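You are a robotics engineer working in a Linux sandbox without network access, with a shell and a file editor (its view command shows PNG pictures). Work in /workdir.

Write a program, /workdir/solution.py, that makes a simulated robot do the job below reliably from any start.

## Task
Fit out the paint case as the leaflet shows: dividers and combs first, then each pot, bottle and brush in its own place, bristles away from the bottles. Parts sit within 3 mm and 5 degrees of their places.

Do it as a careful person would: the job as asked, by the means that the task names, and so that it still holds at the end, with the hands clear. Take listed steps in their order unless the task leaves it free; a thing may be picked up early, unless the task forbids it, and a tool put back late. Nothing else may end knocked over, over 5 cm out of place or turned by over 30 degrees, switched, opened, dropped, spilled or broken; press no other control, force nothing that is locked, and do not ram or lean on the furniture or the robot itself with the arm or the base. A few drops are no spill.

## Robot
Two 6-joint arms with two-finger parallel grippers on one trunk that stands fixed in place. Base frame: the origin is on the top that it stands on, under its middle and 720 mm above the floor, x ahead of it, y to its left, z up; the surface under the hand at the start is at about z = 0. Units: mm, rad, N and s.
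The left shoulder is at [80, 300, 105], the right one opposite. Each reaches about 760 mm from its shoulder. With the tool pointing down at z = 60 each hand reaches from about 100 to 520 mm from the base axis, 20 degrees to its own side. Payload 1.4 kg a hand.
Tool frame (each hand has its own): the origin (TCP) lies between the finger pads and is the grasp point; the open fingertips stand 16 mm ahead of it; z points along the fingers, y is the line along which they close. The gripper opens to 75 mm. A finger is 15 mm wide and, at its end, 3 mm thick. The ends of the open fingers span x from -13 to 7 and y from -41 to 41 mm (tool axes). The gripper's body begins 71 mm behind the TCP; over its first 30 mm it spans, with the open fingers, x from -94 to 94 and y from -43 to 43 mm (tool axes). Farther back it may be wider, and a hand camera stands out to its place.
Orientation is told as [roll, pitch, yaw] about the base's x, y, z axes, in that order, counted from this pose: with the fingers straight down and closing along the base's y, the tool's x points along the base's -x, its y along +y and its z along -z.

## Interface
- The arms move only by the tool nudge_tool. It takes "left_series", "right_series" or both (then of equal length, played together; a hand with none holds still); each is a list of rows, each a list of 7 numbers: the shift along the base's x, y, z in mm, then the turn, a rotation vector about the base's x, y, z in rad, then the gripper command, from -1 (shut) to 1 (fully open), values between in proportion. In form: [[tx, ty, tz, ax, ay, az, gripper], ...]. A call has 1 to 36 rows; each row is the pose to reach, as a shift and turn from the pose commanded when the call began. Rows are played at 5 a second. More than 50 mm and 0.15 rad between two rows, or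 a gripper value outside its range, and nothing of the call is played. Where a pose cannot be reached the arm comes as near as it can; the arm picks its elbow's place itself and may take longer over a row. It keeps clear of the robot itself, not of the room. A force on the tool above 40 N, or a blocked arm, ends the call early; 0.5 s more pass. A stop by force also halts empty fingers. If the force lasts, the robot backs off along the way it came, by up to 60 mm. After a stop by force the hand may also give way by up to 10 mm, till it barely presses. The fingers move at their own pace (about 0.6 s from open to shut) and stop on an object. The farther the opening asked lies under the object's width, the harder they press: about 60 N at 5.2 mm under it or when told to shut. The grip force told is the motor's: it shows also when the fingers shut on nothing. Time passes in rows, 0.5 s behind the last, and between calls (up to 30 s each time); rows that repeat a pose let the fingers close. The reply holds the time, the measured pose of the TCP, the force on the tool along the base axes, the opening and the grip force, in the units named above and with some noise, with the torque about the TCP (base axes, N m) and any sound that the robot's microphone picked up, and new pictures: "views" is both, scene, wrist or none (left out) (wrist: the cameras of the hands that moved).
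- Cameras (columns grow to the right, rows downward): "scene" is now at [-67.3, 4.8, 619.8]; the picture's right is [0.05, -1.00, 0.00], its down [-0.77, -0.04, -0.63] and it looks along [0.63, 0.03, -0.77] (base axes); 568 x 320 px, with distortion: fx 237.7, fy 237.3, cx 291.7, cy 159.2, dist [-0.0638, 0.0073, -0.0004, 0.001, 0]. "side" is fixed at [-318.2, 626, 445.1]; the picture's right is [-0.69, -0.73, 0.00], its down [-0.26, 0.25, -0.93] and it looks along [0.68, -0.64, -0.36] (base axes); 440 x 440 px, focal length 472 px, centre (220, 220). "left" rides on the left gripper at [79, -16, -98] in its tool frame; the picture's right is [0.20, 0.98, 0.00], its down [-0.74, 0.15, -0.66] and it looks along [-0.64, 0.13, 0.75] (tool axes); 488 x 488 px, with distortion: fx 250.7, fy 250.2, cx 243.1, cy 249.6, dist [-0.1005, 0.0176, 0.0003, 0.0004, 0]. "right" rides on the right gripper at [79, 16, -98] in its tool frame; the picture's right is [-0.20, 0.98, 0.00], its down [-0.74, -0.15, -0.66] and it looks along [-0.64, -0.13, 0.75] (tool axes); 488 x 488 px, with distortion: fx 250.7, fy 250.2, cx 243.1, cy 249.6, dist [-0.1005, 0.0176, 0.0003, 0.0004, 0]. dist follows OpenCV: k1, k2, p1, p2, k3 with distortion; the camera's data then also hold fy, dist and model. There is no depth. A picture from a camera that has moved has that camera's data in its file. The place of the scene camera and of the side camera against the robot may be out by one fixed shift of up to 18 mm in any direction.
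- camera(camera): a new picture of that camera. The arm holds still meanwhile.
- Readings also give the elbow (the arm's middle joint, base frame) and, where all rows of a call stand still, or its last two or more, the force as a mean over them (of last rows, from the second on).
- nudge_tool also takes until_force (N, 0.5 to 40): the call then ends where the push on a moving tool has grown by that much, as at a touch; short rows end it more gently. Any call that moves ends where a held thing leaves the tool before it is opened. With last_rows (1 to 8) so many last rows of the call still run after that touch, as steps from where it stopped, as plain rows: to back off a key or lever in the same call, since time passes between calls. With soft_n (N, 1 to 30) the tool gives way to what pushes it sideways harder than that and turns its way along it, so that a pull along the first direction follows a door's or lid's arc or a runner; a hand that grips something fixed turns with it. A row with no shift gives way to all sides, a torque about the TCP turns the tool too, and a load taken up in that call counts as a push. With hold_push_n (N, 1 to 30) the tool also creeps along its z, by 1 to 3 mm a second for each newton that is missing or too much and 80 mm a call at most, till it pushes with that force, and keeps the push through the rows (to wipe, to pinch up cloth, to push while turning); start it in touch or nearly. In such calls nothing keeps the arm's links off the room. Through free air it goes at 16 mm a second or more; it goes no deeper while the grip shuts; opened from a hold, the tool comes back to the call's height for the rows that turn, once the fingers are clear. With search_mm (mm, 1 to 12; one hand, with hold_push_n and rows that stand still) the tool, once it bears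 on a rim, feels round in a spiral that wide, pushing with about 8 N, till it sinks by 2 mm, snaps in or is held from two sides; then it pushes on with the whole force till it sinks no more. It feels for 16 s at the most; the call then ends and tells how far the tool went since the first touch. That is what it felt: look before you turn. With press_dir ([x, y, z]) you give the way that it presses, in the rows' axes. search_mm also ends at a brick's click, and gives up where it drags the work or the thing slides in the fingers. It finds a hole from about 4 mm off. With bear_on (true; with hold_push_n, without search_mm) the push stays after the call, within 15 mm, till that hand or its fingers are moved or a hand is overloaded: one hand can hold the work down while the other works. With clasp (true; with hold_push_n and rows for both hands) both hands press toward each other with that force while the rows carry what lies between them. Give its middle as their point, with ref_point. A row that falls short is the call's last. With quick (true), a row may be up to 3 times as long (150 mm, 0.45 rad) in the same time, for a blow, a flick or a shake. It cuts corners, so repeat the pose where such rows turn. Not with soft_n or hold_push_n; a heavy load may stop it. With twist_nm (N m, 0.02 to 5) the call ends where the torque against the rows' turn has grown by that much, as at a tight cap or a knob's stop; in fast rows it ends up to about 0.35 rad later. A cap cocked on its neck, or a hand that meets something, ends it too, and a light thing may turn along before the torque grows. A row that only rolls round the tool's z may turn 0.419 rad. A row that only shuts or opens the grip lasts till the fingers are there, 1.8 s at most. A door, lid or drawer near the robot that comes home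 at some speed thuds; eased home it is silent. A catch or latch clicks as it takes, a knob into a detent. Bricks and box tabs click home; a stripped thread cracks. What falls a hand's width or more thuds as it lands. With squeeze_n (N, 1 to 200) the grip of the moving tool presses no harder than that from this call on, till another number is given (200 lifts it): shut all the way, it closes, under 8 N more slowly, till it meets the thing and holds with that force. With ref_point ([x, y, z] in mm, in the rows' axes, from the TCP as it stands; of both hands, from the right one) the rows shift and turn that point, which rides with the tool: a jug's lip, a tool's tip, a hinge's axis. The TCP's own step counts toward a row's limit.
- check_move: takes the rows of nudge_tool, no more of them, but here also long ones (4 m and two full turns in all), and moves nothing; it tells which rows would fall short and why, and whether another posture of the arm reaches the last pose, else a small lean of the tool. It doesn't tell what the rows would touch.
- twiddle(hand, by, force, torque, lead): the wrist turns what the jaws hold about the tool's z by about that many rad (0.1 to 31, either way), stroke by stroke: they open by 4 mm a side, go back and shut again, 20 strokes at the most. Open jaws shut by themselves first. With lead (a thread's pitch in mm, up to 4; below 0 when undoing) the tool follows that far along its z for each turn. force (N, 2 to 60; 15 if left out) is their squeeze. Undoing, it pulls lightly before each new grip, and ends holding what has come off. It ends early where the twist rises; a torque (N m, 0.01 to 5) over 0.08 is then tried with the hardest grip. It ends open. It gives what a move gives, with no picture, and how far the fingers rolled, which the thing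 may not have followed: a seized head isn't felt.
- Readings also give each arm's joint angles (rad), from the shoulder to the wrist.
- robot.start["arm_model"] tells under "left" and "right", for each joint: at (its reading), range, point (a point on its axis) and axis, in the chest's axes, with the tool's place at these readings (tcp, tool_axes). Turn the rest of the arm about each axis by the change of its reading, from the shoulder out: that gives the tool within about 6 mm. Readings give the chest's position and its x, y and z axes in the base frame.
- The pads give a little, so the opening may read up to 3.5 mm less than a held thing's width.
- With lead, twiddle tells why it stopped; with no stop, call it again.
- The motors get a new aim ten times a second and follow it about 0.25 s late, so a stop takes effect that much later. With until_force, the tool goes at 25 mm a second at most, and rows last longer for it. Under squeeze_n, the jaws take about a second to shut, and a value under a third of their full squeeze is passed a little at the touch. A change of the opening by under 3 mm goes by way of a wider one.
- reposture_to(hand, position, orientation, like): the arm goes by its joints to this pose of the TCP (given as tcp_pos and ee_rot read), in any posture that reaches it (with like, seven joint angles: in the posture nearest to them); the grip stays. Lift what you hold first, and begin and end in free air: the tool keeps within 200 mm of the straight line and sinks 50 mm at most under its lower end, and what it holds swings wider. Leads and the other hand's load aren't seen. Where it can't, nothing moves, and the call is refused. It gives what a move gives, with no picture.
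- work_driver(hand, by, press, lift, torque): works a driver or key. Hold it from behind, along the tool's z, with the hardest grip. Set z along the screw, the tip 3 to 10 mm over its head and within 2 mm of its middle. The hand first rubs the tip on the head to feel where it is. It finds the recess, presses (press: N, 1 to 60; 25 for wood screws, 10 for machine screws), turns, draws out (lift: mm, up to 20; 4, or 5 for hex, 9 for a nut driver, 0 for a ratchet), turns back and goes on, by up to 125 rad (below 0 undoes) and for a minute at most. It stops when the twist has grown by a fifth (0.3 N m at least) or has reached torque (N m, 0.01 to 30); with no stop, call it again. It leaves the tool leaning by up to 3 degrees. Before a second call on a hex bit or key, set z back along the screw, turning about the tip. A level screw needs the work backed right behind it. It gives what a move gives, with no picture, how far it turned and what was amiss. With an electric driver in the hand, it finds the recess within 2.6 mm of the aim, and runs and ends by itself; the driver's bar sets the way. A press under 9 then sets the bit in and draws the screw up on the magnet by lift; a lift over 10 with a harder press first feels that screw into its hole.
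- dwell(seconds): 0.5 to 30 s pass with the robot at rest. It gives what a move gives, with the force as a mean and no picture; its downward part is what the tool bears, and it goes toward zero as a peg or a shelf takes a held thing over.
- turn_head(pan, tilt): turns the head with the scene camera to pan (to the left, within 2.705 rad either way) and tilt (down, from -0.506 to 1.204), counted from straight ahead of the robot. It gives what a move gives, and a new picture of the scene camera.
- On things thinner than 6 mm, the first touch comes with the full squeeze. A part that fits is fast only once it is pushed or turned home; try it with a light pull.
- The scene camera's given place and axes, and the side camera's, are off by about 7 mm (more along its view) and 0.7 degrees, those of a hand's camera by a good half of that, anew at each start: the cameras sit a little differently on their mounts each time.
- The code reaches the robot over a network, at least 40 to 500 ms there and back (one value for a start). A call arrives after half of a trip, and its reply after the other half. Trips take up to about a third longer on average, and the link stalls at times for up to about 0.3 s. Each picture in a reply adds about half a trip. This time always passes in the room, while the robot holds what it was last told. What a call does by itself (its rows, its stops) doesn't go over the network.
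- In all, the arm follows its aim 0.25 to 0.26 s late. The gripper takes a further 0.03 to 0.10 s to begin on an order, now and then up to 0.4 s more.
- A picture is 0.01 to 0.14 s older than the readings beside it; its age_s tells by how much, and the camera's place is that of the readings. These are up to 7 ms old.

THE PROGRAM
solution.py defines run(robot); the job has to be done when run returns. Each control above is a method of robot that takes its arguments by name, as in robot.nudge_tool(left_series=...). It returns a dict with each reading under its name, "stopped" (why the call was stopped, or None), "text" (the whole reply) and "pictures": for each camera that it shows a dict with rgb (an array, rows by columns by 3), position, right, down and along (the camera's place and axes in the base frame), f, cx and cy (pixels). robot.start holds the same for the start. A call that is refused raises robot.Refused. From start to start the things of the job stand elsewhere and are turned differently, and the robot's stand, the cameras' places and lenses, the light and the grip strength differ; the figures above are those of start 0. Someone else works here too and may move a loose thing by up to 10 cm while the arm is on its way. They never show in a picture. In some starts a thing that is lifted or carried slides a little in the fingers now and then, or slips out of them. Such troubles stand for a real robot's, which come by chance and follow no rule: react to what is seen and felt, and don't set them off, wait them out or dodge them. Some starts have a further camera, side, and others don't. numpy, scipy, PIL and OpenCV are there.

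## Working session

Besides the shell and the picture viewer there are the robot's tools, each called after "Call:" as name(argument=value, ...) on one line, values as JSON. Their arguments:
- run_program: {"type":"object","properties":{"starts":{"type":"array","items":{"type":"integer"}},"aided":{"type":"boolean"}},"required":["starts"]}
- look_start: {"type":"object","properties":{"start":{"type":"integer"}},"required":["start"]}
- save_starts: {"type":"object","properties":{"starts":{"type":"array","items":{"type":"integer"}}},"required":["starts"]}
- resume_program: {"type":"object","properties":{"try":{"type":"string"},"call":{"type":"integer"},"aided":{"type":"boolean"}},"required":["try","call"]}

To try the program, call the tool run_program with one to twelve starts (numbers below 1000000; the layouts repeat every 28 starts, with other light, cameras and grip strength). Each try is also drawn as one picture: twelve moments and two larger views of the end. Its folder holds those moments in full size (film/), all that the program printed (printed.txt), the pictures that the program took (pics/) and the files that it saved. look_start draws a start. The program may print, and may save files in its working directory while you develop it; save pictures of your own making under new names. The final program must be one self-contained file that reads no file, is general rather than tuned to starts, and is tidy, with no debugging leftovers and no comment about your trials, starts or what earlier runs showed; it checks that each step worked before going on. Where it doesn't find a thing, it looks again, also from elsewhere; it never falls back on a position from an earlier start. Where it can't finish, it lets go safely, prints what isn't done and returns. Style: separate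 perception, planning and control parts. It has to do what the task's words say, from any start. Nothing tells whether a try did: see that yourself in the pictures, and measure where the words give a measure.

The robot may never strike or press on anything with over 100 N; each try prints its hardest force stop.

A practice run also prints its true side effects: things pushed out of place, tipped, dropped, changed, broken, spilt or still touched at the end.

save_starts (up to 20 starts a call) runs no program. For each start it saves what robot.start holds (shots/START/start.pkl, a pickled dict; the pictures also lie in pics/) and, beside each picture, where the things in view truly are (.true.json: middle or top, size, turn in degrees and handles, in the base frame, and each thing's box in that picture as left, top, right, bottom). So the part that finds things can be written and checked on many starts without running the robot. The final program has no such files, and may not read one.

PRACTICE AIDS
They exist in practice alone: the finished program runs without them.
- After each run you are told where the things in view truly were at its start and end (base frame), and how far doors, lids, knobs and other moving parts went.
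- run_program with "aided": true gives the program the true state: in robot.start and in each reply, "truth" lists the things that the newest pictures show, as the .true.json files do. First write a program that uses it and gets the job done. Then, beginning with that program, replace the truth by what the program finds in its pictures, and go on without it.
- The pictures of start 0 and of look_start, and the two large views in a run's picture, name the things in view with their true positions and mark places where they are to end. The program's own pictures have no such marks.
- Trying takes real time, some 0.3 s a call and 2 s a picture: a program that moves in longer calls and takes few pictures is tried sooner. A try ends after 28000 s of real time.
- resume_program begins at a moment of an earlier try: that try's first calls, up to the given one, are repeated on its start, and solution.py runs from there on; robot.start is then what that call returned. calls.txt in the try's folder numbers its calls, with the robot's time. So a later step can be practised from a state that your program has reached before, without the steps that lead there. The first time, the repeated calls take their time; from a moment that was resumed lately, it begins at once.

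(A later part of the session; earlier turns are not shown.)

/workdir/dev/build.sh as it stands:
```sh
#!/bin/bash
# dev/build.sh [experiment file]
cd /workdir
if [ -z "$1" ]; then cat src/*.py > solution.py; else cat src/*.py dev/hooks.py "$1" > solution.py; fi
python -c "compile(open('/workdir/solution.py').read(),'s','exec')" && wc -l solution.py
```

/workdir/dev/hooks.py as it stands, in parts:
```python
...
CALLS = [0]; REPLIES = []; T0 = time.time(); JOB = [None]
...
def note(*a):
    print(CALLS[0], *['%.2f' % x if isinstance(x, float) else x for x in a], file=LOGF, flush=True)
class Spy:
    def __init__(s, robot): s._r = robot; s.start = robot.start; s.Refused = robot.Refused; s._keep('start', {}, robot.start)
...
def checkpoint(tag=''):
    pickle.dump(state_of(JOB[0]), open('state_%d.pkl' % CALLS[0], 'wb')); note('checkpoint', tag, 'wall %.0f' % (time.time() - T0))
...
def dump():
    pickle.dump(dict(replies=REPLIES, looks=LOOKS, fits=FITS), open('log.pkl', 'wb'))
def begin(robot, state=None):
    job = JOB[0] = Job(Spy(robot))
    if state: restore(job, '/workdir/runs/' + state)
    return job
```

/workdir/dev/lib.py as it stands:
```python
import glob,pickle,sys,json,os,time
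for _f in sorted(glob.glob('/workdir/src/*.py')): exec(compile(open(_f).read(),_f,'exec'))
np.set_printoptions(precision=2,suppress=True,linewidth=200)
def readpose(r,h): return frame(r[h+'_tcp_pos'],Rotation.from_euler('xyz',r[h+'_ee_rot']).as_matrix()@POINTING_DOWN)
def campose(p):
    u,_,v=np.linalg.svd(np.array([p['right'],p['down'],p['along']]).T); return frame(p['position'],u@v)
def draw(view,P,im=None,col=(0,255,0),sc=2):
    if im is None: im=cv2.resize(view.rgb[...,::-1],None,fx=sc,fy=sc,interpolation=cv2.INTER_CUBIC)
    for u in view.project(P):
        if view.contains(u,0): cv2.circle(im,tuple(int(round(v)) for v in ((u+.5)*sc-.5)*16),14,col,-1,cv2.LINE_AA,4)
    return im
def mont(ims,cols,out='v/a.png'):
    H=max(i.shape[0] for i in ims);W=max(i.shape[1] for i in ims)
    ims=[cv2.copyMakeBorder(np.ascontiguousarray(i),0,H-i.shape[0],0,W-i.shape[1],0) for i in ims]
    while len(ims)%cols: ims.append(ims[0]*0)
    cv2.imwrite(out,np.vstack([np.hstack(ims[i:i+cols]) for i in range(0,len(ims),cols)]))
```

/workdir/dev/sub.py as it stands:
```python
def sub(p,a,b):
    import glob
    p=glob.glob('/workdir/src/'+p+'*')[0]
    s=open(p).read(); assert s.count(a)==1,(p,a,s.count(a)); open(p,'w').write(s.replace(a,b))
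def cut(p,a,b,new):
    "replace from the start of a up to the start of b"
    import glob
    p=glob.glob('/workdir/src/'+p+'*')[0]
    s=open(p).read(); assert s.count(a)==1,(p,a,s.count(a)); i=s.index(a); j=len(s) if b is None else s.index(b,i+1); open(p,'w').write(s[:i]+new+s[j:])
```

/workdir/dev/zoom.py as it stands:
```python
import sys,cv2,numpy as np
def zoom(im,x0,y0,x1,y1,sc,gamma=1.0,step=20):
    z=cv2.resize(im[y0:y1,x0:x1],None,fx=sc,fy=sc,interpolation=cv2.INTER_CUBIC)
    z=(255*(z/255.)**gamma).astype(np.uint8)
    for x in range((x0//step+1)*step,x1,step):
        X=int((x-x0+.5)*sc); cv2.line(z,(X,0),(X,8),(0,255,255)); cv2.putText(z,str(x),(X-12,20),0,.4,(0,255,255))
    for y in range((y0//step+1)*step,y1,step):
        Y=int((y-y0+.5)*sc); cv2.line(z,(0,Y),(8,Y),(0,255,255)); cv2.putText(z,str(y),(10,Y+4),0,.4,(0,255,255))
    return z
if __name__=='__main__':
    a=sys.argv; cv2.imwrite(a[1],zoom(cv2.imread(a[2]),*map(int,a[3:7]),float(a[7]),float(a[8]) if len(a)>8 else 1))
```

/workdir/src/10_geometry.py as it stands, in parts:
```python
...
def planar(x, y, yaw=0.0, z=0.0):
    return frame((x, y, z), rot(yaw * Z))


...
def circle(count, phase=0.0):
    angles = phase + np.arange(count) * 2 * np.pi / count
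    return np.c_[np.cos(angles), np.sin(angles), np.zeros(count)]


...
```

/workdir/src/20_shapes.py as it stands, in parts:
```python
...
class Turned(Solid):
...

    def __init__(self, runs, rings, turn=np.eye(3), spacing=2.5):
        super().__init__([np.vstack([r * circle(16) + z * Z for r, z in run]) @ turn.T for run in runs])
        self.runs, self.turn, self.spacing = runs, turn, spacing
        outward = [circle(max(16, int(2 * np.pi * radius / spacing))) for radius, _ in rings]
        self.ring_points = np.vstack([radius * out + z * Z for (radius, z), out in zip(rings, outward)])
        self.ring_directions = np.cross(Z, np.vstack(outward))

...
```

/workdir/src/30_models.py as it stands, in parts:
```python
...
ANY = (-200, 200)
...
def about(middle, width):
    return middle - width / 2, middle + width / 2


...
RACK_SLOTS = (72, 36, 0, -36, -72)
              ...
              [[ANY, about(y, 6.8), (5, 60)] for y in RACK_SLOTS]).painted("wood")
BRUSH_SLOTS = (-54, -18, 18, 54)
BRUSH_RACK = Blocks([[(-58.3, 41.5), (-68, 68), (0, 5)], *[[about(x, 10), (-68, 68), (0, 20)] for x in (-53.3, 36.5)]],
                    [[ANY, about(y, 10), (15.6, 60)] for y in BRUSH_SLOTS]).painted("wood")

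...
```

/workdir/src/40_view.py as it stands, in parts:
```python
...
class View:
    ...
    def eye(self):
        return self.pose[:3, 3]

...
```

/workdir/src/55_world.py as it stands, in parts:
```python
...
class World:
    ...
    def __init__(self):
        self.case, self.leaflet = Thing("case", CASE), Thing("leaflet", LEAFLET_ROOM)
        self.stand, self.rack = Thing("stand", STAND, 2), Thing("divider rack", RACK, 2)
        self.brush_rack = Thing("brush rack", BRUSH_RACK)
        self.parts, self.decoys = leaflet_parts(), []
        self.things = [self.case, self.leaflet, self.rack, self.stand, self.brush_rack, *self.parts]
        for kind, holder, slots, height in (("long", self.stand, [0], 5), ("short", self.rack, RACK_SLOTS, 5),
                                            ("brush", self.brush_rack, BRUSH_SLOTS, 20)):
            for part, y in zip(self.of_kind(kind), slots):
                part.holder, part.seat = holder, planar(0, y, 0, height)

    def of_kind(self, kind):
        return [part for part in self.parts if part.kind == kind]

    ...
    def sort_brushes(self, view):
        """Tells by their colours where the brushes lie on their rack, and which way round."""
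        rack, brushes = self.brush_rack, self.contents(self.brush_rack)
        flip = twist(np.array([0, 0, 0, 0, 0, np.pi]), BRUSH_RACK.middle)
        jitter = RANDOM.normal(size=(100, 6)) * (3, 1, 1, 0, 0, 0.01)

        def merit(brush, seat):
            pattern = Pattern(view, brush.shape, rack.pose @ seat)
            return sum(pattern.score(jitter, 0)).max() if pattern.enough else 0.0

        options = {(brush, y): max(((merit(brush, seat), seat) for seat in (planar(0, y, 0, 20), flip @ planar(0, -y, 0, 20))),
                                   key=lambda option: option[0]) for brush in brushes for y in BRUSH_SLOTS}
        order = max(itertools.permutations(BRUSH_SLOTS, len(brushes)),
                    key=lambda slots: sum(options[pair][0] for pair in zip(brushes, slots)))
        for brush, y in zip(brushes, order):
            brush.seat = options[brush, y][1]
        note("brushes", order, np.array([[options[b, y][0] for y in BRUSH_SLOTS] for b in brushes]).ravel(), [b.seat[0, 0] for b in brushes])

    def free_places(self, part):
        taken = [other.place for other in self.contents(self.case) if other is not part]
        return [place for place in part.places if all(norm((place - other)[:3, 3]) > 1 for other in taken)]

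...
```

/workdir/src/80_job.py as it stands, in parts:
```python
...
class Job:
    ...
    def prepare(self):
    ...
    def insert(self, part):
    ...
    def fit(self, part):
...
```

```bash
cd /workdir && export OMP_NUM_THREADS=1 OPENBLAS_NUM_THREADS=1 && cat dev/leaf.py && python dev/leaf.py; ls runs shots | head -80; cat dev/off.py dev/show.py
```

```text
import sys; sys.path.insert(0,'dev')
from vis import *
import json
from zoom import zoom
def rect(f,S=4.0):
    p=json.load(open(f+'.json')); p['rgb']=cv2.imread(f+'.png')[...,::-1].copy(); v=View(p,np.eye(4))
    hsv=cv2.cvtColor(p['rgb'],cv2.COLOR_RGB2HSV)
    m=((hsv[...,1]>70)|(hsv[...,2]<70)).astype(np.uint8); m[215:]=0
    m=cv2.morphologyEx(m,cv2.MORPH_CLOSE,np.ones((3,3))); m=cv2.morphologyEx(m,cv2.MORPH_OPEN,np.ones((5,5)))
    cs=cv2.findContours(m,cv2.RETR_EXTERNAL,cv2.CHAIN_APPROX_NONE)[0]
    c=min([c for c in cs if cv2.contourArea(c)>3000],key=lambda c:np.linalg.norm(c[:,0].mean(0)-[240,130]))[:,0].astype(float)
    u=v.rays(c)[:,:2]; q=np.array([u[(u@d).argmax()] for d in ([1,1],[-1,1],[-1,-1],[1,-1])])
    lines=[]
    for a,b in zip(q,np.roll(q,-1,0)):
        t=np.linspace(.08,.92,60)[:,None]; P=np.c_[a+(b-a)*t,np.ones(60)]; D=np.tile(np.r_[b-a,0],(60,1))
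        uv,n,_=normals(v,P,D*.1); off,st=v.edges(uv,n,3); e=v.rays(uv+n*off[:,None])[:,:2]
        l=cv2.fitLine(e.astype(np.float32),cv2.DIST_HUBER,.001,1e-4,1e-4).ravel(); lines.append(np.cross([l[2],l[3],1],[l[2]+l[0],l[3]+l[1],1]))
    q=np.array([np.cross(lines[i-1],lines[i]) for i in range(4)]); q=q[:,:2]/q[:,2:]
    H=cv2.getPerspectiveTransform(np.float32([[-145,-95],[145,-95],[145,95],[-145,95]]),q.astype(np.float32))
    X,Y=np.meshgrid(np.arange(-155,155,1/S),np.arange(-105,105,1/S)); uv=v.proj_cam(np.stack([X,Y,X*0+1],-1)@H.T).astype(np.float32)
    return cv2.remap(p['rgb'][...,::-1],uv[...,0],uv[...,1],cv2.INTER_CUBIC).astype(np.float32)
if __name__=='__main__':
    ims=[rect(f'runs/006_start0/pics/{n}_right') for n in (130,132,133)]
    im=np.mean(ims,0); im=im+1.0*(im-cv2.GaussianBlur(im,(0,0),5)); im=(255*np.clip(im/200,0,1)**.75).astype(np.uint8)
    np.save('dev/leaf.npy',im)
    for y in range(-140,141,20): X=int((155-y)*4); cv2.line(im,(X,0),(X,30),(0,0,255)); cv2.putText(im,str(y),(X+2,14),0,.45,(0,0,255))
    for x in range(-80,81,20): Y=int((105-x)*4); cv2.line(im,(0,Y),(35,Y),(0,0,255)); cv2.putText(im,str(x),(0,Y-3),0,.45,(0,0,255))
    cv2.imwrite('v/a.png',im)
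runs:
002_start1
004_start0
005_start0
005_start12
005_start25
006_start0
007_start0
008_start0
008_start12
009_start0
009_start1
009_start10
009_start11
009_start2
009_start3
009_start4
009_start5
009_start6
009_start7
009_start8
009_start9
010_start0
011_start0
012_start0
013_start0
014_start0
015_start0
016_start0
017_start0
018_start0
019_start0
020_start0
021_start0
022_start0
023_start0

shots:
0
1
10
11
12
13
14
15
16
17
18
19
2
20
21
22
23
24
25
26
27
28
29
3
30
31
4
5
6
7
8
9
# offline replay helpers
exec(open('dev/lib.py').read())
OFFLINE=True; exec(open('dev/hooks.py').read()); locate=_locate; Arm.look=_look
def note(*a): pass
class Dummy:
    Refused=Exception
    def __init__(s,start): s.start=start
class Run:
    def __init__(s,name):
        s.dir=glob.glob('/workdir/runs/'+name+'*')[0] if not os.path.isdir('/workdir/runs/'+name) else '/workdir/runs/'+name
        s.L=pickle.load(open(s.dir+'/log.pkl','rb')); s.R={c:r for c,n,k,r in s.L['replies']}; s.K={c:(n,k) for c,n,k,r in s.L['replies']}
        s.shots=[c for c,n,kw,r in s.L['replies'] if r['pictures'] and n!='start']
        s.files=sorted(f for f in glob.glob(s.dir+'/pics/*.png') if not f.split('/')[-1].startswith('000_'))[-len(s.shots):]
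        s.looks={c:(h,st) for c,h,st in s.L['looks']}
        s.job=Job(Dummy(pickle.load(open('/workdir/shots/0/start.pkl','rb')))); JOB[0]=s.job
    def picture(s,c):
        p=dict(next(iter(s.R[c]['pictures'].values()))); p['rgb']=np.ascontiguousarray(cv2.imread(s.files[s.shots.index(c)])[...,::-1]); return p
    def at(s,c):
        h,st=s.looks[c]; restore(s.job,pickle.loads(pickle.dumps(st))); arm=s.job.arms[HANDS.index(h)]; arm.picture=lambda: s.picture(c)
        return s.job,arm,arm.look()
    def q(s,c,h):
        while h+'_tcp_pos' not in s.R[c]: c-=1
        return joint_angles(readpose(s.R[c],h),h)
# python dev/show.py run scale cols call... : pictures with the best fits drawn (rotated upright)
import sys,pickle,glob,cv2,numpy as np
run=glob.glob('/workdir/runs/'+sys.argv[1]+'*')[0]; sc=float(sys.argv[2]); cols=int(sys.argv[3]); L=pickle.load(open(run+'/log.pkl','rb'))
shots=[c for c,n,kw,r in L['replies'] if r['pictures'] and n!='start']
files=sorted(f for f in glob.glob(run+'/pics/*.png') if not f.split('/')[-1].startswith('000_'))[-len(shots):]
ims=[]
for a in sys.argv[4:] or shots:
    a=str(a); plain=a.endswith('p'); a=a.rstrip('p'); crop=None
    if ':' in a: a,*crop=a.split(':'); crop=[int(c) for c in crop]
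    c=int(a); im=cv2.imread(files[shots.index(c)]); wrist=im.shape[0]==im.shape[1]
    im=cv2.resize(im,None,fx=sc,fy=sc,interpolation=cv2.INTER_CUBIC if sc>1 else cv2.INTER_AREA)
    for k,(cc,score,px) in enumerate([f for f in L['fits'] if f[0]==c and not plain]):
        for u in px: cv2.circle(im,tuple(int(round(v)) for v in ((u+.5)*sc-.5)*16),12,[(0,255,0),(255,0,255),(0,255,255),(255,255,0)][k%4],-1,cv2.LINE_AA,4)
    if wrist: im=np.ascontiguousarray(im[::-1,::-1])
    if crop: x,y,w=[int(v*sc) for v in crop]; im=np.ascontiguousarray(im[y:y+w,x:x+w])
    cv2.putText(im,str(c),(4,16),0,.6,(0,0,255),2); ims.append(im)
H=max(i.shape[0] for i in ims);W=max(i.shape[1] for i in ims)
ims=[cv2.copyMakeBorder(i,0,H-i.shape[0],0,W-i.shape[1],0) for i in ims]
while len(ims)%cols: ims.append(ims[0]*0)
cv2.imwrite('/workdir/v/a.png',np.vstack([np.hstack(ims[i:i+cols]) for i in range(0,len(ims),cols)]))
```

View /workdir/start0/pics/000_scene.png

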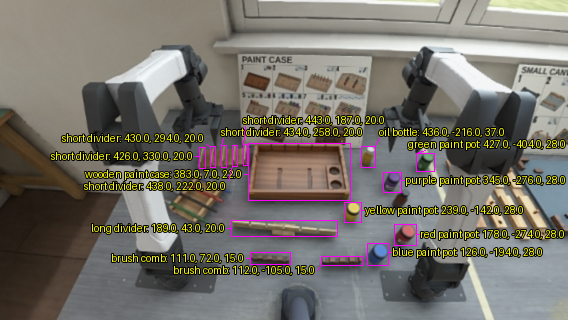

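View /workdir/v/a.png

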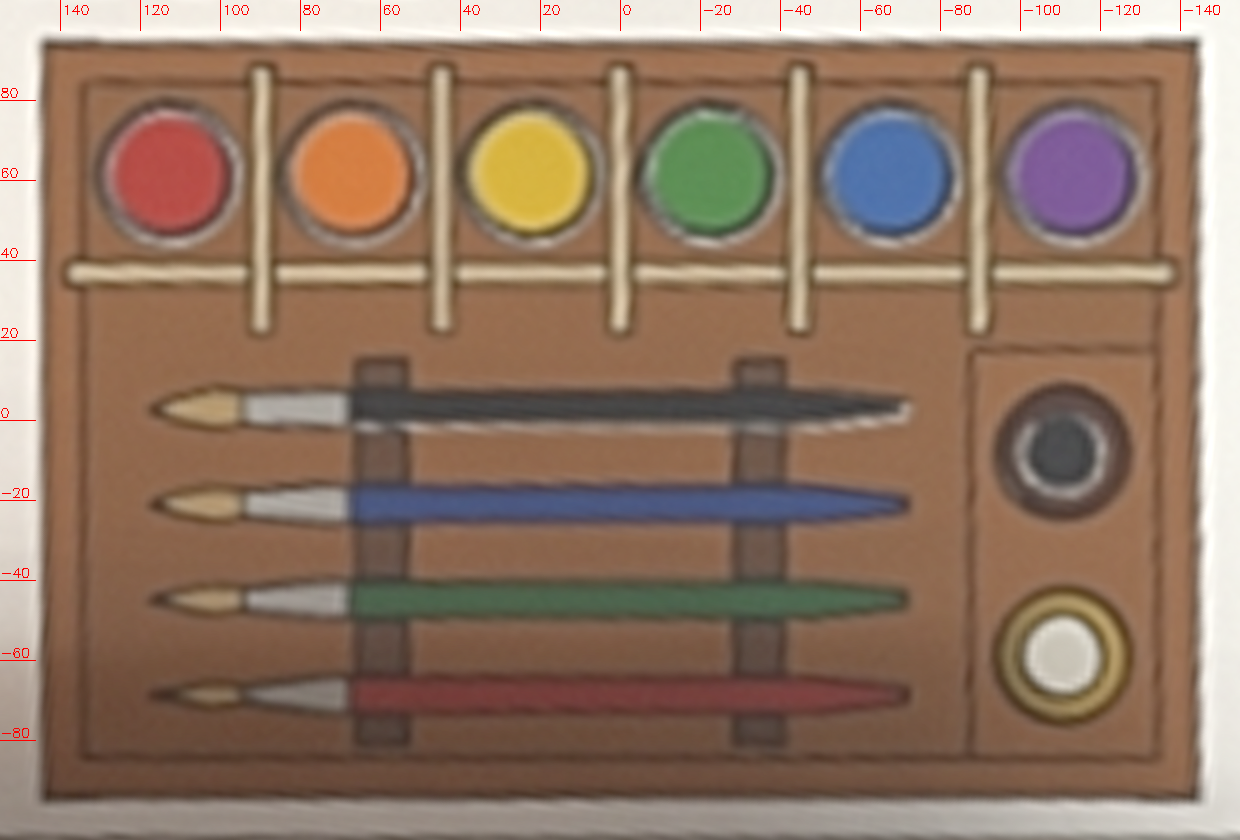

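```bash
cd /workdir && export OMP_NUM_THREADS=1 OPENBLAS_NUM_THREADS=1 && cat > /tmp/ed.py <<'EOF'
import sys; sys.path.insert(0,'/workdir/dev')
from sub import *
sub('20','''    def __init__(self, runs, rings, turn=np.eye(3), spacing=2.5):''','''    def __init__(self, runs, rings, turn=np.eye(3), spacing=2.5):''')
sub('20','circle(max(16, int(2 * np.pi * radius / spacing)))','circle(max(40, int(2 * np.pi * radius / spacing)))')
sub('30','BRUSH_SLOTS = (-54, -18, 18, 54)\n','BRUSH_SEATS = [planar(2.9, y, 0, 20) for y in (-54, -18, 18, 54)]\n')
sub('30','[[ANY, about(y, 10), (15.6, 60)] for y in BRUSH_SLOTS]','[[ANY, about(seat[1, 3], 10), (15.6, 60)] for seat in BRUSH_SEATS]')
cut('55','        for kind, holder, slots, height in','    def of_kind','''        for kind, holder, seats in (("long", self.stand, [planar(0, 0, 0, 5)]), ("brush", self.brush_rack, BRUSH_SEATS),
                                    ("short", self.rack, [planar(0, y, 0, 5) for y in RACK_SLOTS])):
            for part, seat in zip(self.of_kind(kind), seats):
                part.holder, part.seat = holder, seat

''')
cut('55','        options = {(brush, y)','    def free_places','''        options = {(brush, k): max(((merit(brush, way), way) for way in (seat, flip @ BRUSH_SEATS[-1 - k])),
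                                   key=lambda option: option[0])
                   for brush in brushes for k, seat in enumerate(BRUSH_SEATS)}
        order = max(itertools.permutations(range(len(BRUSH_SEATS)), len(brushes)),
                    key=lambda slots: sum(options[pair][0] for pair in zip(brushes, slots)))
        for pair in zip(brushes, order):
            pair[0].seat = options[pair][1]
        note("brushes", order, np.array([[options[b, y][0] for y in range(4)] for b in brushes]).ravel(), [b.seat[0, 0] for b in brushes])

''')
EOF
python /tmp/ed.py; grep -n "BRUSH_SLOTS" src/*; cat > dev/e2.py <<'EOF'
def run(robot):
    job = begin(robot)
    w = job.world
    try:
        job.prepare(); checkpoint('prepared')
        for part in w.parts:
            job.fit(part); checkpoint('done ' + part.name); dump()
            if not part.fitted and (part.kind == 'long' or part.holder in job.arms): break
    except Exception: traceback.print_exc()
    dump(); print('calls', CALLS[0], 'wall %.0f' % (time.time() - T0), 'unfitted', [p.name for p in w.parts if not p.fitted])
EOF
dev/build.sh dev/e2.py
```

```text
1892 solution.py
```

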